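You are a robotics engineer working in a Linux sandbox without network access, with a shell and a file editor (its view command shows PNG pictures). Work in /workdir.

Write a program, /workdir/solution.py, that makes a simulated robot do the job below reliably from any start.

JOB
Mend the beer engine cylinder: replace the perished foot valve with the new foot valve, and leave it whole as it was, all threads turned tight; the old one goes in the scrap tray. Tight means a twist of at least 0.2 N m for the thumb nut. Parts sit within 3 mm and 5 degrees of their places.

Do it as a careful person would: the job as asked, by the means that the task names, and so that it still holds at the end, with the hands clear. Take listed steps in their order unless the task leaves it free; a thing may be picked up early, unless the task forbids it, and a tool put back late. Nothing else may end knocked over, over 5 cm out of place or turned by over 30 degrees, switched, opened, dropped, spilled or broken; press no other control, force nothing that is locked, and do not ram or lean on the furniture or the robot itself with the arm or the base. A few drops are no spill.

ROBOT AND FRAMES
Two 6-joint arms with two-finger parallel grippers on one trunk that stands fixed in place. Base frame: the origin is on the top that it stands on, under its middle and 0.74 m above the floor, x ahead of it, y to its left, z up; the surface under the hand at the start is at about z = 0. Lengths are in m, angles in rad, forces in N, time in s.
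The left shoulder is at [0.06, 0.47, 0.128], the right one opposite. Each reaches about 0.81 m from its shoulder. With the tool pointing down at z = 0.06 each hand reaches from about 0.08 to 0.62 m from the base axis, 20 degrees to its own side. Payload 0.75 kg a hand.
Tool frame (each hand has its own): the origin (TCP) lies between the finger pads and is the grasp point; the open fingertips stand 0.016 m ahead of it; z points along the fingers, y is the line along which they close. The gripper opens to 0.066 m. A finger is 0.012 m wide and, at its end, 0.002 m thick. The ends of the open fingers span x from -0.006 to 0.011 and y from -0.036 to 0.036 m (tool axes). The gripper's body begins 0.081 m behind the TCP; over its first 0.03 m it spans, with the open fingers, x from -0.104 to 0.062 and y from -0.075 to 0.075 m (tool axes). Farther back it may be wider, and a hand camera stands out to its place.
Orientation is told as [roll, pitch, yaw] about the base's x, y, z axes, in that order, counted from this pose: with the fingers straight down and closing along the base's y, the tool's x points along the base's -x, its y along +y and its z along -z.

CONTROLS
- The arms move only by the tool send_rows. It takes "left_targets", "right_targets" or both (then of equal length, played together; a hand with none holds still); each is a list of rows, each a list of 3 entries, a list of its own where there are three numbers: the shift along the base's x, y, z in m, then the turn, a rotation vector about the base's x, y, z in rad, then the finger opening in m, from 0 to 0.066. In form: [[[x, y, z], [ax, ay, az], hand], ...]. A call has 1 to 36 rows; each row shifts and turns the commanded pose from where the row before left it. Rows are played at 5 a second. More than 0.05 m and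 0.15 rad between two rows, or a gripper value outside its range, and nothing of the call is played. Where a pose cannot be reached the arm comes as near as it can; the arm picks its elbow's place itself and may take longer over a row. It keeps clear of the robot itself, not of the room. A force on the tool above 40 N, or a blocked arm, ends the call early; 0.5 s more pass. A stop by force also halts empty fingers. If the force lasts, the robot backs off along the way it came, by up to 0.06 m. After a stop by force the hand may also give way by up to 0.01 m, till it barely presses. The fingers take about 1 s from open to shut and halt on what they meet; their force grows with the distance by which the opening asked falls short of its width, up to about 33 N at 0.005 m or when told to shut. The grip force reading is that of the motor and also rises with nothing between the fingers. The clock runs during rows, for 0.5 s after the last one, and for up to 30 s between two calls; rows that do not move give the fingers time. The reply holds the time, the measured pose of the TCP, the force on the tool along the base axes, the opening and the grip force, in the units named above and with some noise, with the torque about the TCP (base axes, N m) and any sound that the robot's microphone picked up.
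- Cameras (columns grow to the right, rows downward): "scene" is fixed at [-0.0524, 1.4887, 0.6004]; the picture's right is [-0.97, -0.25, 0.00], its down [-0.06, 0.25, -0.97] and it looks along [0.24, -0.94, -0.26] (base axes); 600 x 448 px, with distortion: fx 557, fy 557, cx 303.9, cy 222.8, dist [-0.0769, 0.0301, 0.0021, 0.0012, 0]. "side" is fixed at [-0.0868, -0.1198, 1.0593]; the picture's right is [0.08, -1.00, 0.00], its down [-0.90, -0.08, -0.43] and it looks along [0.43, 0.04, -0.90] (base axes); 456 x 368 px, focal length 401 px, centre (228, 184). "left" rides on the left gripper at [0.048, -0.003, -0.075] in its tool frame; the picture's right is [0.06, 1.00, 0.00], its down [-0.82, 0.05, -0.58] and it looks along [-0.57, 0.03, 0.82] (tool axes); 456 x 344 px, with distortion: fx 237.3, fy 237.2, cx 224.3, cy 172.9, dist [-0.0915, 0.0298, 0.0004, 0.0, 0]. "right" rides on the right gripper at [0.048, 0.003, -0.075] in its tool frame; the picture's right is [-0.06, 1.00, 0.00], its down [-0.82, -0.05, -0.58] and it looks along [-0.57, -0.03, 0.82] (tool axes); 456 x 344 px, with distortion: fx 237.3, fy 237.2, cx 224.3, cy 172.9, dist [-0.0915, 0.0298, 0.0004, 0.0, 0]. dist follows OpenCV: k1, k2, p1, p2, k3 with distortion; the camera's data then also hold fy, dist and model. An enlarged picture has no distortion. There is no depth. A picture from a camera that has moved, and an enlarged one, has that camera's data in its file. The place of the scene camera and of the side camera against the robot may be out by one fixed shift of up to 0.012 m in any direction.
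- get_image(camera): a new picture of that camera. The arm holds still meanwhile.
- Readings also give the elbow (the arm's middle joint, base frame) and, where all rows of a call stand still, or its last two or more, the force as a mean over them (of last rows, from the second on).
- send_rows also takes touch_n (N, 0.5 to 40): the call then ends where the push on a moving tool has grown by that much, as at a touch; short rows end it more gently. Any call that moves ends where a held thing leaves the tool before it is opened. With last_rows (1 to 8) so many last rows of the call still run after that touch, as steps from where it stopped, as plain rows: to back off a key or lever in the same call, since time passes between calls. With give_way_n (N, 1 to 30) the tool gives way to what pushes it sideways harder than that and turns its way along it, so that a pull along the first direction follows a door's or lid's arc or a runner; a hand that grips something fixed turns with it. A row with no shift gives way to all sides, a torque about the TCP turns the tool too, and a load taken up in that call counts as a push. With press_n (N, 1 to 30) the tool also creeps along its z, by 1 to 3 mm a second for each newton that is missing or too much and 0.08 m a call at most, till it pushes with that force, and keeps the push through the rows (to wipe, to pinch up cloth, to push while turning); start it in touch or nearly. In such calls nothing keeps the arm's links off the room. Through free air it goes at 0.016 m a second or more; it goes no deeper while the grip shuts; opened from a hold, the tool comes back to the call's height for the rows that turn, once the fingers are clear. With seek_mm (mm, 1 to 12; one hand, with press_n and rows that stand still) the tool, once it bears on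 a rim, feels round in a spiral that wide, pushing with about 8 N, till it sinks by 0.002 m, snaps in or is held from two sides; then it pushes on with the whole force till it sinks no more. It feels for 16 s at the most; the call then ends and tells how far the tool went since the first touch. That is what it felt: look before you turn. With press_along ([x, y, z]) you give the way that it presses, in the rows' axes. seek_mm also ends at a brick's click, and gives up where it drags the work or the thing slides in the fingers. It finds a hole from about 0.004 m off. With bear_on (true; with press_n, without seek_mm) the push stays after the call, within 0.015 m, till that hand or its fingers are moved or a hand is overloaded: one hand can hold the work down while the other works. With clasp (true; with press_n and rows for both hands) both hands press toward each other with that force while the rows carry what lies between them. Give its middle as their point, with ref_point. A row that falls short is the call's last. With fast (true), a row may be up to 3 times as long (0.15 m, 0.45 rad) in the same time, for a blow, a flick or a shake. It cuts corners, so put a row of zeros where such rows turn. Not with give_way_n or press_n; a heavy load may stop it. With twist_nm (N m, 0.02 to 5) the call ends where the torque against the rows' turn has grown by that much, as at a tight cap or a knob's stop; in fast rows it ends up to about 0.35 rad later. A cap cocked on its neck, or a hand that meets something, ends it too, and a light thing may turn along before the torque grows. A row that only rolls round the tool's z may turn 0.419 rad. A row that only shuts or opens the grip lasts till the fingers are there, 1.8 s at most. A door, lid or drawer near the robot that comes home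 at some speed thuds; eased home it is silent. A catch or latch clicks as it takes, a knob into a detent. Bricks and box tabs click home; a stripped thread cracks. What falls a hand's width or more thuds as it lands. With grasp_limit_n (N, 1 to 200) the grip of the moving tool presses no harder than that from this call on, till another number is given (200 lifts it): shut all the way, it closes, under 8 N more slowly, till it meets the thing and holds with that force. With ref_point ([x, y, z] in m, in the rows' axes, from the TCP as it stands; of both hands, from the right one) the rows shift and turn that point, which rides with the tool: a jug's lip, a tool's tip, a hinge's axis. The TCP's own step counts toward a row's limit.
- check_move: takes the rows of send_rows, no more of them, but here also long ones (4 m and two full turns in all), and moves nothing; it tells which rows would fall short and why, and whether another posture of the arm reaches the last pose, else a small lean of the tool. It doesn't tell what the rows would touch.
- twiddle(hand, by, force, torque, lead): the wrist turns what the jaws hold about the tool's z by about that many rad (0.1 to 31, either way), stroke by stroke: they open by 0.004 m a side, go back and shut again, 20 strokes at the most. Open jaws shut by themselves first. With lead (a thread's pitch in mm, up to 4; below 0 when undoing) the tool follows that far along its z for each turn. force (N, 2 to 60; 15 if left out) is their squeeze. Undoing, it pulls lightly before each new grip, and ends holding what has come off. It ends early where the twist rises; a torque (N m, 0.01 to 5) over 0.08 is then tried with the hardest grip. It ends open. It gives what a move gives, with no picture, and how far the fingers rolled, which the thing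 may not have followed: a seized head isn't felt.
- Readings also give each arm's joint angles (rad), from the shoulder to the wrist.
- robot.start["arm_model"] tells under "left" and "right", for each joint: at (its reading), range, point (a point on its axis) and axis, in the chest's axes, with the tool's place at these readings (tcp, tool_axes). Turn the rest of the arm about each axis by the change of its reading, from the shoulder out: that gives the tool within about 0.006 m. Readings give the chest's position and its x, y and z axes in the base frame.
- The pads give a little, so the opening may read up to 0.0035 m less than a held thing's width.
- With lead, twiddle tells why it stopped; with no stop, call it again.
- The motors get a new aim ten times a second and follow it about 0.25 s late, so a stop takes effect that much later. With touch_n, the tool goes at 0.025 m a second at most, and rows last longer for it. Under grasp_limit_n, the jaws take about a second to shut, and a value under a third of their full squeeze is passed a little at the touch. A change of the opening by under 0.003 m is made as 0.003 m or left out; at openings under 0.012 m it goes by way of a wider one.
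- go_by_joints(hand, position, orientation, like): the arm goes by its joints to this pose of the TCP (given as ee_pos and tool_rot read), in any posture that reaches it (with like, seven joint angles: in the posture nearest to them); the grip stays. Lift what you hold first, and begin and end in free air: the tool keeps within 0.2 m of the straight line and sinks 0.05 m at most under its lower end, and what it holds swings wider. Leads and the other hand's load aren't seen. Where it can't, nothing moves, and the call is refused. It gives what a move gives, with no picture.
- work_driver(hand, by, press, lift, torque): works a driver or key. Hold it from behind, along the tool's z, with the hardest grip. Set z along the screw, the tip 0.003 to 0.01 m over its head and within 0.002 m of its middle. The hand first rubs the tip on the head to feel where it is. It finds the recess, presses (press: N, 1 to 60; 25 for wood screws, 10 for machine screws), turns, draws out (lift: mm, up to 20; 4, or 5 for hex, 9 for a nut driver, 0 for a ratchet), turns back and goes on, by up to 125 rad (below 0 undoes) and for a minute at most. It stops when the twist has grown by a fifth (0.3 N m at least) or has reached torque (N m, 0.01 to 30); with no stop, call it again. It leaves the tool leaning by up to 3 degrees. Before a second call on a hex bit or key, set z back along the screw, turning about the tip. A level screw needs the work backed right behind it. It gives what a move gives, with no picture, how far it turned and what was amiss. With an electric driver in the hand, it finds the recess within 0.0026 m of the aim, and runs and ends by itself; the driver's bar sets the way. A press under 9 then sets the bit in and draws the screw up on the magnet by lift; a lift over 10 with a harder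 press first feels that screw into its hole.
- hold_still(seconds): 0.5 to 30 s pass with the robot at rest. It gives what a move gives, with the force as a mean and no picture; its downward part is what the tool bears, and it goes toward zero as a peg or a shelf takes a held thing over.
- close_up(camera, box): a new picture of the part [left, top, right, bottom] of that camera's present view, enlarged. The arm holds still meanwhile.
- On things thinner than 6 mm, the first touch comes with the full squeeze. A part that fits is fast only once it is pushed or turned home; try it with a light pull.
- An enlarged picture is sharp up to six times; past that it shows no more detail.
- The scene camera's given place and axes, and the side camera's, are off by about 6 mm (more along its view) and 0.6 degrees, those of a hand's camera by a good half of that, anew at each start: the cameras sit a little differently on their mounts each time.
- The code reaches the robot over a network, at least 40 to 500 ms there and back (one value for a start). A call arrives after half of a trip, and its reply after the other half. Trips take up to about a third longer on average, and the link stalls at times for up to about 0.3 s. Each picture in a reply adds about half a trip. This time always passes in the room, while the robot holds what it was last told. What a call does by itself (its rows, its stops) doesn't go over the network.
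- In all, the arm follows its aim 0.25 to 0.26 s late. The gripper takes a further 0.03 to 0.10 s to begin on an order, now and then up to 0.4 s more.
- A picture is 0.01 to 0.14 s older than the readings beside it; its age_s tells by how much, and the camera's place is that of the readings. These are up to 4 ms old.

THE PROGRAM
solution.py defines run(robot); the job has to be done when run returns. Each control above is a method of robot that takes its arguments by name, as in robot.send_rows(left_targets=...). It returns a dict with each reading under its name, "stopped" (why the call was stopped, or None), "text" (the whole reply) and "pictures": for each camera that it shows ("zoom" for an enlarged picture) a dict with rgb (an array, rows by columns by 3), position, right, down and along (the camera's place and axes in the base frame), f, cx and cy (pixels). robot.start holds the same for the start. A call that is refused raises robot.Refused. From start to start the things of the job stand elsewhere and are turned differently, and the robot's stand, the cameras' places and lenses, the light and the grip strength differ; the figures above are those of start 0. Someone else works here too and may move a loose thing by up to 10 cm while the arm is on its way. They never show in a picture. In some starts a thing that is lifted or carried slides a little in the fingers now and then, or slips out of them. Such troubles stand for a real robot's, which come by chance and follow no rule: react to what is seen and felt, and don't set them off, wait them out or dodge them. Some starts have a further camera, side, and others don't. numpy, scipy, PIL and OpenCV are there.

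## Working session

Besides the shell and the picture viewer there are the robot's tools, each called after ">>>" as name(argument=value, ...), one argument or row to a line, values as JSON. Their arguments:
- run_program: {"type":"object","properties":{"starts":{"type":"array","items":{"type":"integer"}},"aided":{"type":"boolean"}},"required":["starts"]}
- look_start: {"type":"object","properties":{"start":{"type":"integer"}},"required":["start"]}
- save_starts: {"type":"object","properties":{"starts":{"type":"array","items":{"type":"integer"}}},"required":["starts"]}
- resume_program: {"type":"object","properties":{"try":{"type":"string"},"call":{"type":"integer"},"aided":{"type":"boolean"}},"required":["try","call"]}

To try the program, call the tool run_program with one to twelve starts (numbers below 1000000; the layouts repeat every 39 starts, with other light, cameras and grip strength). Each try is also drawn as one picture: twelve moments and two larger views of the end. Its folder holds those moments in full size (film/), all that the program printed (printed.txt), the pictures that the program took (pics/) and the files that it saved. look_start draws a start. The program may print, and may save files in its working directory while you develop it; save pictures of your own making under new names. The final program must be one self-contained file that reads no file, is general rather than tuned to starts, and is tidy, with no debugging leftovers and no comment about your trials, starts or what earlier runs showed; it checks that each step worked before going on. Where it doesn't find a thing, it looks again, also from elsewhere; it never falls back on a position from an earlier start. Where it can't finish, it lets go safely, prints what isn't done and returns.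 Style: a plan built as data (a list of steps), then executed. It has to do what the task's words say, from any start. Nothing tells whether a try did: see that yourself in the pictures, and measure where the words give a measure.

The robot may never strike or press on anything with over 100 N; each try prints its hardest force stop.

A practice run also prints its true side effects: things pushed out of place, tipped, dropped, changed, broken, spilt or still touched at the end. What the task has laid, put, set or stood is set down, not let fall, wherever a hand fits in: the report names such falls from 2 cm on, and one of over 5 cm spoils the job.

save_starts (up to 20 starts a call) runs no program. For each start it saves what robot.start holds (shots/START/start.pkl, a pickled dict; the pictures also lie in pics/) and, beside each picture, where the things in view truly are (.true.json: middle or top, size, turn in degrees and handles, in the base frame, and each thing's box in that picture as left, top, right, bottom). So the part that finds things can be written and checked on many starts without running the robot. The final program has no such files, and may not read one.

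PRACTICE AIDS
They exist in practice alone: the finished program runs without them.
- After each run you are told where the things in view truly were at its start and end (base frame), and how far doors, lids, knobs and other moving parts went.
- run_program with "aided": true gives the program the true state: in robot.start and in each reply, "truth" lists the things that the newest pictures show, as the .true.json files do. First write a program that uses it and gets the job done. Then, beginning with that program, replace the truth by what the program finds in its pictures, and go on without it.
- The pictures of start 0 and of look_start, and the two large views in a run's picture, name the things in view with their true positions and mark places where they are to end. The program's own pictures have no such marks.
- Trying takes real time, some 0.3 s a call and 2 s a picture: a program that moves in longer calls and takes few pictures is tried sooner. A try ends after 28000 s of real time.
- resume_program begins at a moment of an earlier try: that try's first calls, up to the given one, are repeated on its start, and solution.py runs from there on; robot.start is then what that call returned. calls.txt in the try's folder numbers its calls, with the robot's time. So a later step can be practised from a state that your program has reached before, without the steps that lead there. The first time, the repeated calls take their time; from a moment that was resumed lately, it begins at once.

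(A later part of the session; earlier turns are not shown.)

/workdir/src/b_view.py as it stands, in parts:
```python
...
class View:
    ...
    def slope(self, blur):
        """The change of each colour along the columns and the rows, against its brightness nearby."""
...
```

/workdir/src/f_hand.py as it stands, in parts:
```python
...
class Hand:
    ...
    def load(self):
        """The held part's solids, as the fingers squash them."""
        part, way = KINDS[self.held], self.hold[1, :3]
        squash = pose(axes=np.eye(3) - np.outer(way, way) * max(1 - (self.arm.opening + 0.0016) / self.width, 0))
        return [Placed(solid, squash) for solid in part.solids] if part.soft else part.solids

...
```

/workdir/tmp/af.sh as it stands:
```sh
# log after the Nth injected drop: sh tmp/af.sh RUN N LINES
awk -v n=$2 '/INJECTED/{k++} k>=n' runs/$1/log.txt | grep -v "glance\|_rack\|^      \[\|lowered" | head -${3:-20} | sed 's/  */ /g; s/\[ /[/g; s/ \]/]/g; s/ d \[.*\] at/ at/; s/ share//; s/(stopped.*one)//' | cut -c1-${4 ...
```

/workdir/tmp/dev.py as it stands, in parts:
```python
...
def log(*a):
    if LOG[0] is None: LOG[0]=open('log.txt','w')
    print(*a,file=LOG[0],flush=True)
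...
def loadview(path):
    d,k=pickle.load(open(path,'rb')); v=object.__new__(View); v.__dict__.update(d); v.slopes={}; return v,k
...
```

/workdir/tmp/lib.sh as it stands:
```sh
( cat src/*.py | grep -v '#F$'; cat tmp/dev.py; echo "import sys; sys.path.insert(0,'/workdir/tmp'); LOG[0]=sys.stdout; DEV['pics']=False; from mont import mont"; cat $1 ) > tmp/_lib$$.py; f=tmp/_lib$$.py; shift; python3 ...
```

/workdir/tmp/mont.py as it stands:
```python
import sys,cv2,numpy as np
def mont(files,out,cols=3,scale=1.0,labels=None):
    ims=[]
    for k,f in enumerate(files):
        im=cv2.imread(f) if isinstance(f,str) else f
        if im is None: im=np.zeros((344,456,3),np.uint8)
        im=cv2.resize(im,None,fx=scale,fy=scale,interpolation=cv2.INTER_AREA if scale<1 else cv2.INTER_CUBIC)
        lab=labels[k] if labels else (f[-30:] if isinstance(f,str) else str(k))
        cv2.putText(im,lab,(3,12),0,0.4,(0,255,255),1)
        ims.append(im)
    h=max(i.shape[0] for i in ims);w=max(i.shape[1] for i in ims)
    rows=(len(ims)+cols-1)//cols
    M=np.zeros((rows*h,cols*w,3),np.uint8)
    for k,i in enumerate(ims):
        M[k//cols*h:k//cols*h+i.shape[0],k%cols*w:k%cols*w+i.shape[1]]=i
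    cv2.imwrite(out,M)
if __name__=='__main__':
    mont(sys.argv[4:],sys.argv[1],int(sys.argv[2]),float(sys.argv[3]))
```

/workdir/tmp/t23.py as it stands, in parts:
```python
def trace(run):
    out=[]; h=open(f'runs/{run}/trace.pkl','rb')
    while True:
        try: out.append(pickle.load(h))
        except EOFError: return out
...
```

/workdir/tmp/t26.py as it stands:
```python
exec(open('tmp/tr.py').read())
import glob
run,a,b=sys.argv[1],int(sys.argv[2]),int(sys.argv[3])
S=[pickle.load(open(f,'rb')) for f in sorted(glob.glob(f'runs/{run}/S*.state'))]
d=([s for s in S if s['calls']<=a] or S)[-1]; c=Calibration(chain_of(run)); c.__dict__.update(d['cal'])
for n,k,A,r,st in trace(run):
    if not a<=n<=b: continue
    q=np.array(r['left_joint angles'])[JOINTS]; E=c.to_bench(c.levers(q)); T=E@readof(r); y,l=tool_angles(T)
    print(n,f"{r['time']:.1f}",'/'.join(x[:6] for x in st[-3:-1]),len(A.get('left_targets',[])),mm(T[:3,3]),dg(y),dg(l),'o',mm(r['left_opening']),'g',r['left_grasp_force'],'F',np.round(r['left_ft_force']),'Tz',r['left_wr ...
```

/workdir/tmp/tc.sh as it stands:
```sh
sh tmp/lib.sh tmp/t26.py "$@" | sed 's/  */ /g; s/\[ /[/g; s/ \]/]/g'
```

>>> run_program(
  starts=[4,7,15,16,18,23,24,30],
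)

```text
start 4: the program ran to its end; ended at 1487 s after 955 calls; force stops 0; side effects: none; picture: runs/039_start4/film.png
truly, at the start (base frame, m): foot valve middle [0.332, 0.313, 0.017], turned -177.0 degrees; valve cage middle [0.291, 0.185, 0.047], turned -94.0 degrees; steel barrel middle [0.291, 0.185, 0.097], turned -94.0 degrees; piston middle [0.291, 0.185, 0.136], turned -94.0 degrees; top cover middle [0.291, 0.185, 0.165], turned -94.0 degrees; thumb nut middle [0.294, 0.235, 0.172], turned -94.0 degrees; thumb nut middle [0.288, 0.135, 0.172], turned -94.0 degrees; scrap tray top [0.221, 0.005, 0.004], turned 112.0 degrees; tasting glass middle [0.286, -0.621, 0.035], turned 86.0 degrees; tasting glass middle [0.374, -0.627, 0.035], turned 86.0 degrees; tasting glass middle [0.199, -0.615, 0.035], turned 86.0 degrees; red miniature middle [0.368, -0.712, 0.053], turned -94.0 degrees; leaflet middle [0.575, -0.354, 0.133], turned -94.0 degrees; valve spindle middle [0.34, -0.219, 0.043], turned 86.0 degrees; coil spring middle [0.282, -0.215, 0.037], turned 86.0 degrees; blue miniature middle [0.363, -0.777, 0.053], turned -94.0 degrees
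truly, at the end (base frame, m): foot valve middle [0.29, 0.186, 0.035], turned 116.0 degrees; valve cage middle [0.292, 0.186, 0.047], turned -123.0 degrees; steel barrel middle [0.292, 0.186, 0.097], turned -127.0 degrees; piston middle [0.292, 0.186, 0.136], turned -94.0 degrees; top cover middle [0.291, 0.186, 0.165], turned 86.0 degrees; thumb nut middle [0.294, 0.235, 0.172], turned 79.0 degrees; thumb nut middle [0.288, 0.135, 0.172], turned -4.0 degrees; perished foot valve middle [0.22, 0.004, 0.021], turned -104.0 degrees; scrap tray top [0.221, 0.005, 0.004], turned 112.0 degrees; tasting glass middle [0.286, -0.621, 0.035], turned 86.0 degrees; tasting glass middle [0.374, -0.627, 0.035], turned 86.0 degrees; tasting glass middle [0.199, -0.615, 0.035], turned 86.0 degrees; red miniature middle [0.368, -0.712, 0.053], turned -94.0 degrees; leaflet middle [0.575, -0.354, 0.133], turned -94.0 degrees; valve spindle middle [0.34, -0.219, 0.043], turned 86.0 degrees; coil spring middle [0.282, -0.215, 0.037], turned 86.0 degrees
drops {10: 0.84, 13: 0.36}
Trouble while trying to put back the valve cage: injected drop
Trouble while trying to put back the valve cage: the fingers did not get the cage
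Trouble while trying to put back the valve cage: the fingers did not get the cage
Trouble while trying to put back the valve cage: the fingers did not get the cage
Trouble while trying to put back the cover: injected drop
The cylinder is whole again with its new valve, and the old one is in the scrap tray.

start 7: the program ran to its end; ended at 995 s after 512 calls; force stops 0; side effects: none; picture: runs/039_start7/film.png
truly, at the start (base frame, m): foot valve middle [0.122, 0.229, 0.017], turned 5.0 degrees; valve cage middle [0.297, 0.19, 0.047], turned -85.0 degrees; steel barrel middle [0.297, 0.19, 0.097], turned -85.0 degrees; piston middle [0.297, 0.19, 0.136], turned -85.0 degrees; top cover middle [0.297, 0.19, 0.165], turned -85.0 degrees; thumb nut middle [0.292, 0.24, 0.172], turned -85.0 degrees; thumb nut middle [0.301, 0.14, 0.172], turned -85.0 degrees; scrap tray top [0.428, 0.021, 0.004], turned 143.0 degrees; tasting glass middle [0.329, -0.615, 0.035], turned 95.0 degrees; tasting glass middle [0.416, -0.607, 0.035], turned 95.0 degrees; tasting glass middle [0.504, -0.599, 0.035], turned 95.0 degrees; coil spring middle [0.349, -0.207, 0.037], turned 95.0 degrees; valve spindle middle [0.407, -0.201, 0.043], turned 95.0 degrees; leaflet middle [0.601, 0.266, 0.133], turned -88.0 degrees; red miniature middle [0.511, -0.684, 0.053], turned -85.0 degrees; sealing ring middle [0.344, -0.149, 0.033], turned 95.0 degrees
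truly, at the end (base frame, m): foot valve middle [-0.077, 0.385, 0.012], turned 159.0 degrees; valve cage middle [0.041, 0.135, 0.013], turned -100.0 degrees; steel barrel middle [0.25, 0.051, 0.058], turned -100.0 degrees; piston middle [0.342, 0.464, 0.076], turned -25.0 degrees; top cover middle [0.283, 0.382, 0.016], turned -55.0 degrees; thumb nut middle [0.182, 0.06, 0.007], turned -168.0 degrees; thumb nut middle [0.159, 0.159, 0.007], turned -154.0 degrees; perished foot valve middle [0.405, 0.044, 0.016], turned -101.0 degrees; scrap tray top [0.428, 0.021, 0.004], turned 143.0 degrees; tasting glass middle [0.329, -0.615, 0.035], turned 95.0 degrees; tasting glass middle [0.416, -0.607, 0.035], turned 95.0 degrees; tasting glass middle [0.504, -0.599, 0.035], turned 95.0 degrees; coil spring middle [0.349, -0.207, 0.037], turned 95.0 degrees; valve spindle middle [0.407, -0.201, 0.043], turned 95.0 degrees; red miniature middle [0.511, -0.684, 0.053], turned -85.0 degrees; leaflet middle [0.601, 0.266, 0.133], turned -88.0 degrees
drops {9: 0.75, 13: 0.67}
Trouble while trying to fit the new valve: injected drop
Trouble while trying to fit the new valve: something is in the way of the hand
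Trouble while trying to fit the new valve: something is in the way of the hand
Trouble while trying to fit the new valve: something is in the way of the hand
Trouble while trying to fit the new valve: something is in the way of the hand
Trouble while trying to fit the new valve: something is in the way of the hand
Trouble while trying to fit the new valve: something is in the way of the hand
Trouble while trying to fit the new valve: something is in the way of the hand
Not done: fit the new valve; put back the valve cage; put back the barrel; put back the piston; put back the cover; run the left nut down; run the right nut down; tighten the nuts; make sure that the cylinder is whole; make sure that the perished valve is in the scrap tray; take the hand clear

start 15: the program ran to its end; ended at 1661 s after 997 calls; force stops 0; side effects: none; picture: runs/039_start15/film.png
truly, at the start (base frame, m): foot valve middle [0.199, 0.282, 0.017], turned 172.0 degrees; valve cage middle [0.262, 0.152, 0.047], turned -89.0 degrees; steel barrel middle [0.262, 0.152, 0.097], turned -89.0 degrees; piston middle [0.262, 0.151, 0.136], turned -89.0 degrees; top cover middle [0.262, 0.152, 0.165], turned -89.0 degrees; thumb nut middle [0.261, 0.201, 0.172], turned -89.0 degrees; thumb nut middle [0.264, 0.102, 0.172], turned -89.0 degrees; scrap tray top [0.378, 0.01, 0.004], turned -56.0 degrees; tasting glass middle [0.33, -0.652, 0.035], turned 91.0 degrees; tasting glass middle [0.242, -0.654, 0.035], turned 91.0 degrees; valve spindle middle [0.347, -0.247, 0.043], turned 91.0 degrees; coil spring middle [0.289, -0.248, 0.037], turned 91.0 degrees; tasting glass middle [0.418, -0.65, 0.035], turned 91.0 degrees; leaflet middle [0.594, -0.36, 0.133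], turned -89.0 degrees; red miniature middle [0.419, -0.735, 0.053], turned -89.0 degrees; sealing ring middle [0.288, -0.19, 0.033], turned 91.0 degrees
truly, at the end (base frame, m): foot valve middle [0.262, 0.152, 0.035], turned -79.0 degrees; valve cage middle [0.263, 0.152, 0.047], turned -103.0 degrees; steel barrel middle [0.262, 0.153, 0.097], turned -118.0 degrees; piston middle [0.262, 0.153, 0.136], turned -88.0 degrees; top cover middle [0.262, 0.152, 0.165], turned -89.0 degrees; thumb nut middle [0.261, 0.202, 0.172], turned 150.0 degrees; thumb nut middle [0.264, 0.102, 0.172], turned -3.0 degrees; perished foot valve middle [0.378, 0.011, 0.021], turned -149.0 degrees; scrap tray top [0.377, 0.011, 0.004], turned -56.0 degrees; tasting glass middle [0.33, -0.652, 0.035], turned 91.0 degrees; tasting glass middle [0.242, -0.654, 0.035], turned 91.0 degrees; valve spindle middle [0.347, -0.247, 0.043], turned 91.0 degrees; coil spring middle [0.289, -0.248, 0.037], turned 91.0 degrees; tasting glass middle [0.418, -0.65, 0.035], turned 91.0 degrees; leaflet middle [0.594, -0.36, 0.133], turned -89.0 degrees; red miniature middle [0.419, -0.735, 0.053], turned -89.0 degrees
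drops {14: 0.88, 9: 0.68}
Trouble while trying to take off the right nut: something is in the way of the hand
Trouble while trying to take off the cover: something is in the way of the hand
Trouble while trying to fit the new valve: injected drop
Trouble while trying to run the left nut down: injected drop
Trouble while trying to run the left nut down: the arm was stopped (stopped in row 7 (left hand): the held thing left the tool; the commanded pose is now the measured one)
Trouble while trying to run the right nut down: something is in the way of the hand
The cylinder is whole again with its new valve, and the old one is in the scrap tray.

start 16: the program ran to its end; ended at 1353 s after 967 calls; force stops 0; side effects: none; picture: runs/039_start16/film.png
truly, at the start (base frame, m): foot valve middle [0.356, 0.308, 0.017], turned 61.0 degrees; valve cage middle [0.252, 0.194, 0.047], turned -90.0 degrees; steel barrel middle [0.252, 0.194, 0.097], turned -90.0 degrees; piston middle [0.252, 0.194, 0.136], turned -90.0 degrees; top cover middle [0.252, 0.194, 0.165], turned -90.0 degrees; thumb nut middle [0.252, 0.244, 0.172], turned -90.0 degrees; thumb nut middle [0.252, 0.144, 0.172], turned -90.0 degrees; scrap tray top [0.322, -0.056, 0.004], turned -84.0 degrees; tasting glass middle [0.301, -0.611, 0.035], turned 90.0 degrees; tasting glass middle [0.213, -0.611, 0.035], turned 90.0 degrees; tasting glass middle [0.389, -0.611, 0.035], turned 90.0 degrees; red miniature middle [0.388, -0.696, 0.053], turned -90.0 degrees; leaflet middle [0.571, -0.326, 0.133], turned -90.0 degrees; valve spindle middle [0.327, -0.206, 0.043], turned 90.0 degrees; coil spring middle [0.269, -0.206, 0.037], turned 90.0 degrees; leaflet middle [0.57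, 0.194, 0.133], turned -90.0 degrees
truly, at the end (base frame, m): foot valve middle [0.251, 0.193, 0.035], turned -69.0 degrees; valve cage middle [0.252, 0.194, 0.047], turned -76.0 degrees; steel barrel middle [0.252, 0.195, 0.097], turned -105.0 degrees; piston middle [0.251, 0.194, 0.136], turned -106.0 degrees; top cover middle [0.252, 0.194, 0.165], turned -90.0 degrees; thumb nut middle [0.252, 0.244, 0.172], turned 56.0 degrees; thumb nut middle [0.252, 0.144, 0.172], turned -35.0 degrees; perished foot valve middle [0.323, -0.056, 0.021], turned -37.0 degrees; scrap tray top [0.322, -0.052, 0.004], turned -84.0 degrees; tasting glass middle [0.301, -0.611, 0.035], turned 90.0 degrees; tasting glass middle [0.213, -0.611, 0.035], turned 90.0 degrees; tasting glass middle [0.389, -0.611, 0.035], turned 90.0 degrees; red miniature middle [0.388, -0.696, 0.053], turned -90.0 degrees; leaflet middle [0.571, -0.326, 0.133], turned -90.0 degrees; valve spindle middle [0.327, -0.206, 0.043], turned 90.0 degrees; coil spring middle [0.269, -0.206, 0.037], turned 90.0 degrees
drops {9: 0.59, 12: 0.34}
Trouble while trying to fit the new valve: injected drop
Trouble while trying to put back the piston: injected drop
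Trouble while trying to run the right nut down: something is in the way of the hand
The cylinder is whole again with its new valve, and the old one is in the scrap tray.

start 18: the program ran to its end; ended at 938 s after 697 calls; force stops 0; side effects: none; picture: runs/039_start18/film.png
truly, at the start (base frame, m): foot valve middle [0.212, 0.326, 0.017], turned -70.0 degrees; valve cage middle [0.221, 0.187, 0.047], turned -85.0 degrees; steel barrel middle [0.221, 0.187, 0.097], turned -85.0 degrees; piston middle [0.221, 0.187, 0.136], turned -85.0 degrees; top cover middle [0.221, 0.187, 0.165], turned -85.0 degrees; thumb nut middle [0.217, 0.237, 0.172], turned -85.0 degrees; thumb nut middle [0.225, 0.138, 0.172], turned -85.0 degrees; scrap tray top [0.313, -0.046, 0.004], turned -95.0 degrees; tasting glass middle [0.335, -0.611, 0.035], turned 95.0 degrees; tasting glass middle [0.247, -0.618, 0.035], turned 95.0 degrees; tasting glass middle [0.422, -0.604, 0.035], turned 95.0 degrees; red miniature middle [0.428, -0.689, 0.053], turned -85.0 degrees; valve spindle middle [0.328, -0.205, 0.043], turned 95.0 degrees; coil spring middle [0.271, -0.21, 0.037], turned 95.0 degrees; leaflet middle [0.581, -0.305, 0.133], turned -85.0 degrees; leaflet middle [0.538, 0.194, 0.133], turned -82.0 degrees
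truly, at the end (base frame, m): 
drops {15: 0.51, 13: 0.18}
Trouble while trying to take off the cover: there is no free place for the cover
Trouble while trying to put back the cover: injected drop
Trouble while trying to put back the cover: there is no free place for the cover
Trouble while trying to put back the cover: there is no free place for the cover
Trouble while trying to put back the cover: there is no free place for the cover
Trouble while trying to put back the cover: there is no free place for the cover
Trouble while trying to put back the cover: there is no free place for the cover
Trouble while trying to put back the cover: there is no free place for the cover
Trouble while trying to put back the cover: there is no free place for the cover
Trouble while trying to let go safely: there is no free place for the cover
Trouble while trying to let go safely: there is no free place for the cover
Trouble while trying to let go safely: there is no free place for the cover
Trouble while trying to let go safely: there is no free place for the cover
Trouble while trying to let go safely: there is no free place for the cover
Trouble while trying to let go safely: there is no free place for the cover
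Trouble while trying to let go safely: the arm was stopped (stopped in row 8 (left hand): the held thing left the tool; the commanded pose is now the measured one)
Not done: put back the cover; run the left nut down; run the right nut down; tighten the nuts; make sure that the cylinder is whole; make sure that the perished valve is in the scrap tray; take the hand clear

start 23: the program ran to its end; ended at 1129 s after 864 calls; force stops 0; side effects: none; picture: runs/039_start23/film.png
truly, at the start (base frame, m): foot valve middle [0.365, 0.06, 0.017], turned -163.0 degrees; valve cage middle [0.285, 0.215, 0.047], turned -94.0 degrees; steel barrel middle [0.285, 0.215, 0.097], turned -94.0 degrees; piston middle [0.285, 0.215, 0.136], turned -94.0 degrees; top cover middle [0.285, 0.215, 0.165], turned -94.0 degrees; thumb nut middle [0.288, 0.265, 0.172], turned -94.0 degrees; thumb nut middle [0.281, 0.165, 0.172], turned -94.0 degrees; scrap tray top [0.416, 0.221, 0.004], turned 131.0 degrees; tasting glass middle [0.276, -0.592, 0.035], turned 86.0 degrees; tasting glass middle [0.364, -0.598, 0.035], turned 86.0 degrees; tasting glass middle [0.188, -0.585, 0.035], turned 86.0 degrees; red miniature middle [0.357, -0.683, 0.053], turned -94.0 degrees; leaflet middle [0.566, -0.326, 0.133], turned -94.0 degrees; valve spindle middle [0.332, -0.19, 0.043], turned 86.0 degrees; blue miniature middle [0.352, -0.748, 0.053], turned -94.0 degrees; coil spring middle [0.274, -0.185, 0.037], turned 86.0 degrees
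truly, at the end (base frame, m): foot valve middle [0.284, 0.215, 0.035], turned 175.0 degrees; valve cage middle [0.284, 0.215, 0.047], turned -50.0 degrees; steel barrel middle [0.285, 0.215, 0.097], turned 175.0 degrees; piston middle [0.285, 0.215, 0.136], turned -109.0 degrees; top cover middle [0.286, 0.215, 0.165], turned -94.0 degrees; thumb nut middle [0.288, 0.265, 0.172], turned 30.0 degrees; thumb nut middle [0.281, 0.165, 0.172], turned -5.0 degrees; perished foot valve middle [0.414, 0.221, 0.021], turned -7.0 degrees; scrap tray top [0.415, 0.221, 0.004], turned 131.0 degrees; tasting glass middle [0.276, -0.592, 0.035], turned 86.0 degrees; tasting glass middle [0.364, -0.598, 0.035], turned 86.0 degrees; tasting glass middle [0.188, -0.585, 0.035], turned 86.0 degrees; red miniature middle [0.357, -0.683, 0.053], turned -94.0 degrees; scrap tray middle [0.415, 0.221, 0.013], turned 131.0 degrees; leaflet middle [0.566, -0.326, 0.133], turned -94.0 degrees; valve spindle middle [0.332, -0.19, 0.043], turned 86.0 degrees
drops {15: 0.57, 13: 0.84}
Trouble while trying to take off the right nut: something is in the way of the hand
Trouble while trying to put back the cover: injected drop
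Trouble while trying to run the right nut down: injected drop
The cylinder is whole again with its new valve, and the old one is in the scrap tray.

start 24: the program ran to its end; ended at 1442 s after 1023 calls; force stops 0; side effects: none; picture: runs/039_start24/film.png
truly, at the start (base frame, m): foot valve middle [0.417, 0.269, 0.017], turned 38.0 degrees; valve cage middle [0.303, 0.187, 0.047], turned -91.0 degrees; steel barrel middle [0.303, 0.187, 0.097], turned -91.0 degrees; piston middle [0.303, 0.187, 0.136], turned -91.0 degrees; top cover middle [0.303, 0.187, 0.165], turned -91.0 degrees; thumb nut middle [0.304, 0.237, 0.172], turned -91.0 degrees; thumb nut middle [0.302, 0.137, 0.172], turned -91.0 degrees; scrap tray top [0.396, 0.037, 0.004], turned 170.0 degrees; tasting glass middle [0.334, -0.619, 0.035], turned 89.0 degrees; tasting glass middle [0.246, -0.617, 0.035], turned 89.0 degrees; tasting glass middle [0.422, -0.621, 0.035], turned 89.0 degrees; coil spring middle [0.312, -0.213, 0.037], turned 89.0 degrees; red miniature middle [0.419, -0.706, 0.053], turned -91.0 degrees; valve spindle middle [0.37, -0.214, 0.043], turned 89.0 degrees; leaflet middle [0.611, -0.34, 0.133], turned -91.0 degrees; blue miniature middle [0.418, -0.772, 0.053], turned -91.0 degrees
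truly, at the end (base frame, m): foot valve middle [0.303, 0.187, 0.035], turned 7.0 degrees; valve cage middle [0.303, 0.188, 0.047], turned -121.0 degrees; steel barrel middle [0.303, 0.189, 0.097], turned -121.0 degrees; piston middle [0.304, 0.188, 0.136], turned -91.0 degrees; top cover middle [0.303, 0.188, 0.165], turned -91.0 degrees; thumb nut middle [0.304, 0.237, 0.172], turned 37.0 degrees; thumb nut middle [0.302, 0.137, 0.172], turned 129.0 degrees; perished foot valve middle [0.412, 0.04, 0.018], turned -99.0 degrees; scrap tray top [0.435, 0.034, 0.004], turned 151.0 degrees; tasting glass middle [0.334, -0.619, 0.035], turned 89.0 degrees; tasting glass middle [0.246, -0.617, 0.035], turned 89.0 degrees; tasting glass middle [0.422, -0.621, 0.035], turned 89.0 degrees; red miniature middle [0.419, -0.706, 0.053], turned -91.0 degrees; coil spring middle [0.312, -0.213, 0.037], turned 89.0 degrees; valve spindle middle [0.37, -0.214, 0.043], turned 89.0 degrees; leaflet middle [0.611, -0.34, 0.133], turned -91.0 degrees
drops {14: 0.65, 15: 0.83}
Trouble while trying to run the left nut down: injected drop
Trouble while trying to run the right nut down: injected drop
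The cylinder is whole again with its new valve, and the old one is in the scrap tray.

start 30: the program ran to its end; ended at 1758 s after 1038 calls; force stops 0; side effects: none; picture: runs/039_start30/film.png
truly, at the start (base frame, m): foot valve middle [0.311, 0.119, 0.017], turned -21.0 degrees; valve cage middle [0.204, 0.173, 0.047], turned -84.0 degrees; steel barrel middle [0.204, 0.173, 0.097], turned -84.0 degrees; piston middle [0.204, 0.173, 0.136], turned -84.0 degrees; top cover middle [0.204, 0.173, 0.165], turned -84.0 degrees; thumb nut middle [0.2, 0.223, 0.172], turned -84.0 degrees; thumb nut middle [0.209, 0.124, 0.172], turned -84.0 degrees; scrap tray top [0.251, -0.043, 0.004], turned -122.0 degrees; tasting glass middle [0.33, -0.623, 0.035], turned 96.0 degrees; tasting glass middle [0.243, -0.632, 0.035], turned 96.0 degrees; tasting glass middle [0.418, -0.615, 0.035], turned 96.0 degrees; valve spindle middle [0.318, -0.218, 0.043], turned 96.0 degrees; red miniature middle [0.425, -0.699, 0.053], turned -84.0 degrees; coil spring middle [0.26, -0.223, 0.037], turned 96.0 degrees; leaflet middle [0.524, 0.171, 0.133], turned -84.0 degrees; leaflet middle [0.572, -0.313, 0.133], turned -84.0 degrees
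truly, at the end (base frame, m): foot valve middle [0.204, 0.174, 0.035], turned -18.0 degrees; valve cage middle [0.205, 0.174, 0.047], turned -84.0 degrees; steel barrel middle [0.205, 0.174, 0.097], turned 17.0 degrees; piston middle [0.205, 0.174, 0.136], turned 13.0 degrees; top cover middle [0.205, 0.174, 0.165], turned -84.0 degrees; thumb nut middle [0.2, 0.223, 0.172], turned 168.0 degrees; thumb nut middle [0.209, 0.124, 0.172], turned -64.0 degrees; perished foot valve middle [0.25, -0.043, 0.021], turned -103.0 degrees; scrap tray top [0.251, -0.043, 0.004], turned -122.0 degrees; tasting glass middle [0.33, -0.623, 0.035], turned 96.0 degrees; tasting glass middle [0.243, -0.632, 0.035], turned 96.0 degrees; tasting glass middle [0.418, -0.615, 0.035], turned 96.0 degrees; valve spindle middle [0.318, -0.218, 0.043], turned 96.0 degrees; red miniature middle [0.425, -0.699, 0.053], turned -84.0 degrees; coil spring middle [0.26, -0.223, 0.037], turned 96.0 degrees; leaflet middle [0.572, -0.313, 0.133], turned -84.0 degrees
drops {11: 0.94, 14: 0.46}
Trouble while trying to take off the cover: there is no free place for the cover
Trouble while trying to take out the piston: the arm was stopped (stopped in row 9 (left hand): the held thing left the tool; the commanded pose is now the measured one)
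Trouble while trying to put back the barrel: injected drop
Trouble while trying to put back the barrel: the arm was stopped (stopped in row 5 (left hand): the held thing left the tool; the commanded pose is now the measured one)
Trouble while trying to put back the barrel: the barrel has swung in the fingers
Trouble while trying to put back the barrel: the arm was stopped (stopped in row 16 (left hand): the arm was blocked (forearm on something outside); the commanded pose is now the measured one)
Trouble while trying to run the left nut down: injected drop
The cylinder is whole again with its new valve, and the old one is in the scrap tray.
```

```bash
cd /workdir; grep -H "TROUBLE something" runs/039_start{15,16,23}/log.txt | sed 's/log.txt:TROUBLE something is in the way of the hand//' | cut -c1-170; for x in $(grep -H "TROUBLE something" runs/039_start{15,16,23}/log.txt | sed 's/runs.\(.*\).log.txt.*call \([0-9]*\).*/\1:\2/'); do r=${x%:*}; n=${x#*:}; echo $r; sh tmp/tc.sh $r $((n-4)) $n; done
```

```text
runs/039_start15/ t 225.3 call 124 at [  0.7 -49.3 195.4] ['unscrew:1868', 'descend:1000', 'settle:985']
runs/039_start15/ t 342.5 call 193 at [ -0.8  -1.5 174.7] ['park:1741', 'fetch:1734', 'take:1667', 'descend:1000', 'settle:985']
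runs/039_start15/ t 1327.5 call 794 at [-140.   -68.2   23.6] ['run_down:1918', 'start_nut:1882', 'fetch:1734', 'take:1667', 'descend:1000', 'settle:985']
runs/039_start16/ t 1030.5 call 750 at [  2.6 -51.9 203.7] ['run_down:1918', 'start_nut:1887', 'enter:1791', 'settle:985']
runs/039_start23/ t 167.2 call 105 at [ -0.3 -48.9 191.2] ['unscrew:1868', 'descend:1000', 'settle:985']
039_start15
120 217.7 roll/droppi 14 [0.2 -49.2 184.3] 97.5 [0.2 -0.1] o 24.3 g 33.2 F [-1. 2. 3.] Tz -0.04 q5 2.80 
121 219.6 grip/droppi 2 [-0. -49.2 184.2] 97.9 [0.2 0.] o 34.6 g 0.1 F [0. 0. 0.] Tz 0.04 q5 2.81 
122 223.2 roll/droppi 14 [-0.9 -49.1 183.2] 138.0 [0.4 0.3] o 34.6 g 0.0 F [-1. 2. 0.] Tz 0.02 q5 -2.78 
123 224.2 go/droppi 1 [1.2 -52.4 189.3] 137.2 [-0.4 -0.1] o 34.6 g 0.1 F [-0. 0. -2.] Tz 0.04 q5 -2.79 
124 225.3 go/droppi 1 [1. -49.5 195.4] 137.6 [-1.1 -0.9] o 34.6 g 0.0 F [3. -4. 1.] Tz -0.01 q5 -2.78 
039_start15
189 337.5 go/droppi 1 [0.6 -0.6 191.2] -90.2 [0.3 0.3] o 65.7 g 0.1 F [1. -2. -0.] Tz -0.04 q5 -0.54 
190 338.5 go/droppi 1 [-1.8 -1.1 193.1] -90.2 [0.2 0.2] o 65.7 g 0.1 F [1. -0. -1.] Tz -0.05 q5 -0.53 
191 339.7 trim/droppi 1 [-0.2 -3.1 193.7] -89.6 [-0.3 -0.4] o 65.7 g 0.0 F [1. -1. -1.] Tz -0.03 q5 -0.52 
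192 341.4 go/droppi 4 [-0.4 -3.5 177.] -89.7 [-1. -0.6] o 65.7 g 0.0 F [0. -2. 1.] Tz -0.01 q5 -0.52 
193 342.5 go/droppi 1 [-0.8 -1.5 174.7] -90.2 [-0.7 0.1] o 65.7 g 0.1 F [-1. -0. 1.] Tz 0.03 q5 -0.54 
039_start15
790 1323.3 go/droppi 4 [-140. -67.6 17.2] -75.1 [0.4 -0.] o 42.2 g 0.0 F [0. -0. 1.] Tz 0.02 q5 0.12 
791 1324.4 go/droppi 1 [-139.8 -67.4 16.3] -75.1 [0.2 -0.1] o 42.2 g 0.1 F [0. -2. 2.] Tz 0.01 q5 0.12 
792 1325.4 go/droppi 1 [-140.2 -67.4 17.] -75.1 [0.6 0.] o 42.2 g 0.0 F [0. 0. -2.] Tz 0.01 q5 0.12 
793 1326.5 go/droppi 1 [-139.7 -69.9 23.7] -75.2 [-0.9 -0.2] o 42.2 g 0.0 F [0. -4. -2.] Tz -0.01 q5 0.12 
794 1327.5 go/droppi 1 [-140. -68.2 23.6] -75.2 [-0.3 -0.2] o 42.2 g 0.0 F [0. 0. 1.] Tz 0.0 q5 0.12 
039_start16
746 1026.9 trim/droppi 1 [1.1 -48.5 198.3] 102.0 [-0.6 0.1] o 23.8 g 32.5 F [3. -3. -0.] Tz 0.03 q5 2.78 
747 1027.8 go/droppi 1 [-1.3 -48.2 198.3] 101.8 [-0.6 0.8] o 23.8 g 33.4 F [0. -0. -1.] Tz 0.05 q5 2.78 
748 1028.8 go/droppi 1 [-1.1 -47.6 198.2] 101.6 [-0.4 0.8] o 23.8 g 32.9 F [-0. 1. -3.] Tz 0.07 q5 2.77 
749 1029.7 go/droppi 1 [1.1 -48.5 203.4] 101.6 [-0.6 0.3] o 23.8 g 33.1 F [-0. 1. -2.] Tz -0.02 q5 2.78 
750 1030.5 go/droppi 1 [2.8 -51.7 203.6] 101.7 [-1.3 -0.3] o 23.8 g 32.9 F [1. -1. 2.] Tz -0.07 q5 2.78 
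039_start23
101 161.0 roll/droppi 14 [0.1 -49.6 185.2] 107.7 [0. -0.2] o 22.7 g 32.9 F [4. -5. -0.] Tz -0.07 q5 2.79 
102 162.3 grip/droppi 2 [-1.6 -47. 185.2] 108.3 [0.7 0.4] o 33.6 g 0.0 F [0. -2. 0.] Tz -0.05 q5 2.80 
103 165.7 roll/droppi 14 [-1.4 -47.6 184.1] 148.3 [0.4 0.4] o 33.6 g 0.1 F [1. -1. -1.] Tz 0.03 q5 -2.78 
104 166.5 go/droppi 1 [-0.7 -47.3 189.6] 147.6 [-0.3 -0.4] o 33.6 g 0.0 F [0. -0. -1.] Tz 0.04 q5 -2.79 
105 167.2 go/droppi 1 [-0.1 -48.9 191.] 147.7 [-0.7 -0.6] o 33.6 g 0.1 F [-2. 3. 0.] Tz -0.06 q5 -2.79 
```

```bash
cd /workdir; cat > tmp/t43.py <<'EOF'
import glob,re,pickle,numpy as np,sys
np.set_printoptions(precision=1,suppress=True)
for b in sys.argv[1:]:
    for key in ('grip at','gate'):
        E=[]
        for f in glob.glob(f'runs/{b}_*/log.txt'):
            for l in open(f):
                if l.startswith('   '+key): E.append([float(x) for x in re.search(r'off \[(.*?)\]',l).group(1).split()])
        E=np.array(E); print(b,key,len(E),'lat',np.percentile(np.hypot(E[:,0],E[:,1]),[50,90,97,100]),'z',np.percentile(E[:,2],[0,3,50,97,100]))
    F=[]
    for f in glob.glob(f'runs/{b}_*/trace.pkl'):
        h=open(f,'rb')
        try:
            while 1:
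                n,k,a,r,st=pickle.load(h)
                if 'settle' in st: F.append((r['left_ft_force'][2],f[9:-10],n))
        except EOFError: pass
    F.sort(); print(len(F),F[-7:])
EOF
python3 tmp/t43.py 034 037 039; grep -n -B7 -m1 "TROUBLE there is no free" runs/039_start18/log.txt | cut -c1-100; grep -n -B7 -m1 "TROUBLE there is no free" runs/039_start30/log.txt | cut -c1-100
```

```text
034 grip at 101 lat [0.5 0.8 1.3 1.7] z [-3.3 -2.  -0.2  2.6 14.5]
034 gate 83 lat [0.4 1.2 1.8 2.2] z [-3.3 -2.  -0.2  2.2  2.9]
1618 [(7.9, 'start34', 590), (12.0, 'start34', 768), (12.6, 'start34', 767), (13.0, 'start34', 765), (13.2, 'start34', 769), (13.8, 'start34', 766), (14.1, 'start34', 764)]
037 grip at 104 lat [0.5 0.7 0.8 1. ] z [-3.7 -2.2 -0.7  1.5  2.5]
037 gate 80 lat [0.3 1.5 1.9 2.9] z [-2.7 -2.2 -0.2  2.2  3.1]
1522 [(5.0, 'start75', 682), (5.2, 'start40', 140), (5.2, 'start76', 767), (5.3, 'start44', 821), (5.4, 'start75', 40), (5.6, 'start60', 716), (7.1, 'start76', 791)]
039 grip at 124 lat [0.6 0.8 1.1 2.2] z [-2.  -1.4 -0.3  1.3  3.5]
039 gate 68 lat [0.4 1.2 2.1 2.8] z [-2.4 -1.6  0.1  1.4  1.7]
1624 [(2.4, 'start7', 438), (2.4, 'start7', 495), (2.5, 'start16', 497), (2.5, 'start4', 855), (2.8, 'start4', 236), (2.9, 'start16', 730), (4.9, 'start23', 560)]
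86-  [035_glance]
87-  [036_glance]
88-  [037_glance]
89-  [038_glance]
90-  [039_glance]
91-  [040_glance]
92-  [041_glance]
93:TROUBLE there is no free place for the cover t 278.4 call 169 at [-149.1  -55.7  206.5] ['park:17
78-  [030_glance]
79-  [031_glance]
80-  [032_glance]
81-  [033_glance]
82-  [034_glance]
83-  [035_glance]
84-  [036_glance]
85:TROUBLE there is no free place for the cover t 313.3 call 168 at [ -78.1 -104.3  203.3] ['park:17
```

```bash
cd /workdir; python3 tmp/mont.py tmp/m.png 2 0.85 runs/039_start18/036_glance.jpg runs/039_start18/041_glance.jpg runs/039_start30/031_glance.jpg runs/039_start30/036_glance.jpg
```

```text
(no output)
```

View /workdir/tmp/m.png

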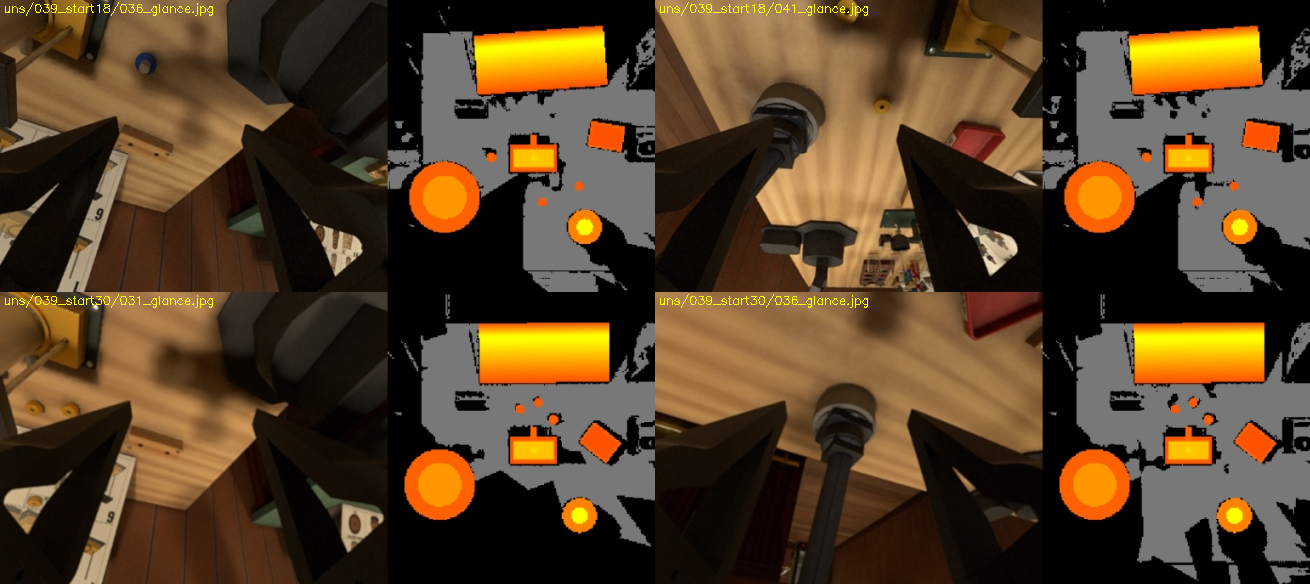

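```bash
cd /workdir; cat > tmp/t44.py <<'EOF'
out=[]
for i,p in enumerate(['039_start18/036','039_start18/041','039_start30/031','039_start18/038','039_start18/039','038_start8/124']):
    v,k=loadview(f'/workdir/runs/{p}_glance.pkl'); im=v.rgb[:,:,::-1].copy()
    t=np.linalg.norm(v.tint-k['wood'],axis=-1)>0.17; s=np.linalg.norm(v.slope(1.0),axis=-1)>0.13
    im[t,0]=200; im[s,1]=255; cv2.imwrite(f'/tmp/s{i}.png',im); out.append(f'/tmp/s{i}.png')
os.system('python3 tmp/mont.py tmp/m.png 3 0.9 '+' '.join(out))
EOF
sh tmp/lib.sh tmp/t44.py
```

```text
(no output)
```

View /workdir/tmp/m.png

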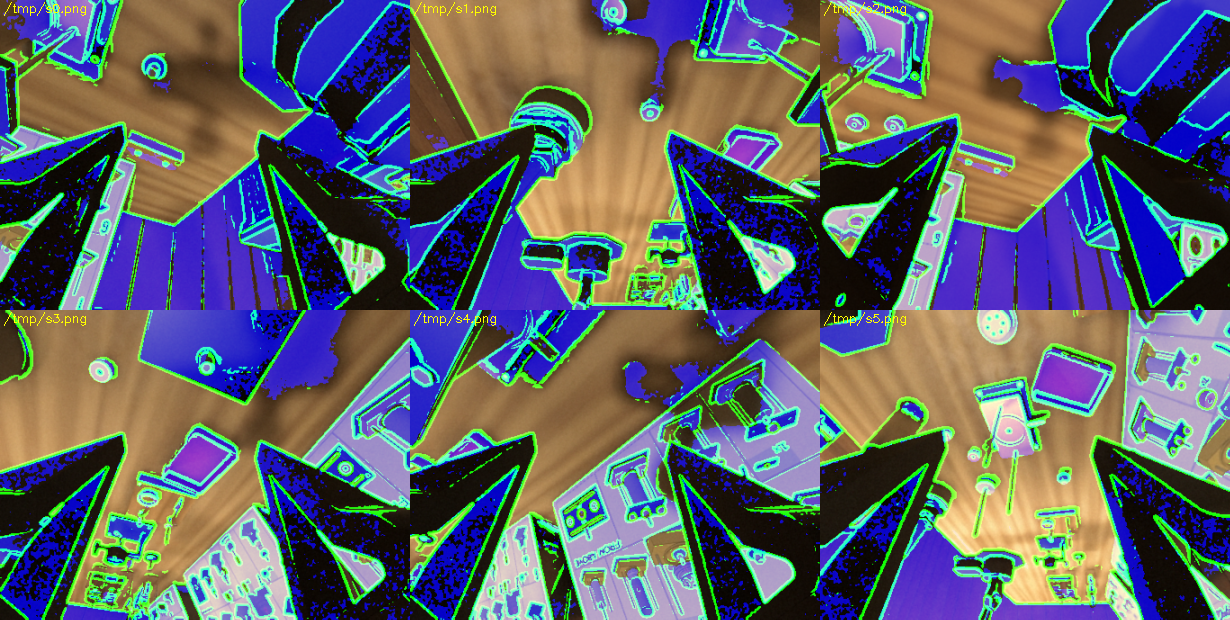

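```bash
cd /workdir; grep -B9 -A3 "STOP.*forearm" runs/039_start30/log.txt | grep -v "glance\|_rack\|^      \[" | sed 's/  */ /g; s/(stopped.*one)//' | cut -c1-210; n=$(grep "TROUBLE.*forearm" runs/039_start30/log.txt | sed 's/.*call \([0-9]*\).*/\1/'); sh tmp/tc.sh 039_start30 $((n-3)) $((n+2)); grep "_tray\]" runs/039_start24/log.txt | sed 's/ d \[.*\] at/ at/' | cut -c1-110; sh tmp/af.sh 039_start24 2 14
```

```text
 via [-377.1 10.9 63. ]
 choose room 0.028 yaw -45.2 lean [-25.4 -25.2] at [ 66.9 166.3 38.3]
 [146_barrel] share 0.87/0.84 n 133 d [-0.4 -0. -0.2] [-0.2 -0.2 -0.1] at [113.1 119.4 27.1] tilt 90.0 yaw 37.4
 grip at t=1005 off [ 0.4 -0.2 1.2] [-0.1 -0.4 -0. ] F [0.4, -0.8, 0.5] Tz 0.04 o 65.8 q5 -0.93
 shut on barrel: 54.6
 choose room 0.028 yaw 0.5 lean [-0.3 50. ] at [238.8 304.1 68.3]
 STOP stopped in row 16 (left hand): the arm was blocked (forearm on something outside); the commanded pose is now the measured one
TROUBLE the arm was stopped  t 1014.2 call 586 at [240.1 291.2 119.5] ['seat:1806', 'fetch:1733', 'stand_up:1728', 'put_by:1710', 'set_down:1683', 'travel:1286', 'reach:1282', 'go:957', 'dropping:2122', 'rows:8
 choose room 0.028 yaw 0.5 lean [-0.3 50. ] at [230.8 308.1 68.3]
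583 1006.8 grip/droppi 2 [66.5 166.1 38.5] -45.0 [-26. -25.6] o 54.6 g 32.9 F [-1. 1. 3.] Tz -0.06 q5 -0.97 
584 1008.2 go/droppi 3 [63.2 169.2 48.2] -44.8 [-25.1 -24.7] o 54.6 g 33.1 F [-0. 0. -6.] Tz 0.0 q5 -0.63 
585 1009.7 go/droppi 3 [63.4 168.1 84.3] -45.4 [-25.3 -24.6] o 54.6 g 33.1 F [1. -1. -7.] Tz 0.02 q5 -0.40 
586 1014.2 go/droppi 16 [240.1 291.2 119.5] -4.5 [-1.2 49.5] o 54.6 g 32.8 F [-8. -1. -2.] Tz -0.03 q5 0.02 STOP
587 1015.5 grip/droppi 2 [241. 291.5 118.] -4.3 [-1.1 49.] o 54.6 g 32.7 F [-2. 0. -3.] Tz -0.03 q5 0.02 
588 1018.4 go/droppi 10 [150.9 312. 197.7] -0.9 [-0.2 -6.2] o 54.6 g 32.6 F [3. -1. -3.] Tz 0.06 q5 0.03 
  [007_tray] share 0.36/0.23 n 44 at [208.4 412.8  -0. ] tilt 0.0 yaw 0.0
  [008_tray] share 0.37/0.28 n 41 at [208.9 412.7  -0. ] tilt 0.0 yaw -0.6
  [009_tray] share 0.38/0.33 n 52 at [167.5 438.4  -0. ] tilt 0.0 yaw 125.1
  [012_tray] share 0.86/0.80 n 42 at [  96.7 -148.2   -0. ] tilt 0.0 yaw 171.4
  [016_tray] share 0.76/0.66 n 69 at [  96.5 -148.4   -0. ] tilt 0.0 yaw 171.4
  [051_tray] share 0.75/0.67 n 69 at [  95.8 -148.    -0. ] tilt 0.0 yaw 171.5
  [054_tray] share 0.68/0.56 n 49 at [  96.1 -148.5   -0. ] tilt 0.0 yaw 171.5
  [056_tray] share 0.75/0.66 n 67 at [  95.7 -148.5   -0. ] tilt 0.0 yaw 171.6
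  [162_tray] share 0.10/0.05 n 72 at [ 100.1 -147.6   -0. ] tilt 0.0 yaw 172.2
  [163_tray] share 0.75/0.73 n 56 at [ 135.1 -150.8    0. ] tilt 0.0 yaw 152.3
INJECTED DROP right nut
TROUBLE injected drop t 991.0 call 727 at [1.5 -53.7 252.4] ['run_down:1918', 'start_nut:1883', 'over_rod:1839', 'travel:1286', 'r
 DROPPED right nut [2.4 -55. 235.4]
 find right nut
 [118_right_nut] 0.30/0.24 n 189 at [5.3 -47. 179.9] tilt 0.8 yaw -0.1
 [119_right_nut] 0.30/0.29 n 188 at [2.7 -46. 183.1] tilt 49.4 yaw -8.7
 [120_right_nut] 0.00/0.00 n 0 at [2.4 -55. 12.5] tilt 90.0 yaw -81.4
 [121_right_nut] 0.39/0.33 n 76 at [174.3 -205. 12.5] tilt 100.3 yaw -27.0
 [122_right_nut] 0.43/0.32 n 84 at [200.4 -159.6 19.8] tilt 92.1 yaw -58.9
 [123_right_nut] 0.41/0.40 n 76 at [169.6 -193. 16.4] tilt 91.0 yaw 35.5
 [125_right_nut] 0.30/0.25 n 169 at [7.4 -49.9 172.] tilt 2.1 yaw 0.0
 [126_right_nut] 0.00/0.00 n 0 at [4.3 -21.5 45.7] tilt 93.3 yaw 111.4
 [127_right_nut] 0.34/0.31 n 108 at [-3.7 -50.5 153.9] tilt 0.5 yaw 0.0
 [128_right_nut] 0.36/0.34 n 182 at [-5.7 -50.7 176.] tilt 27.4 yaw 4.3
```

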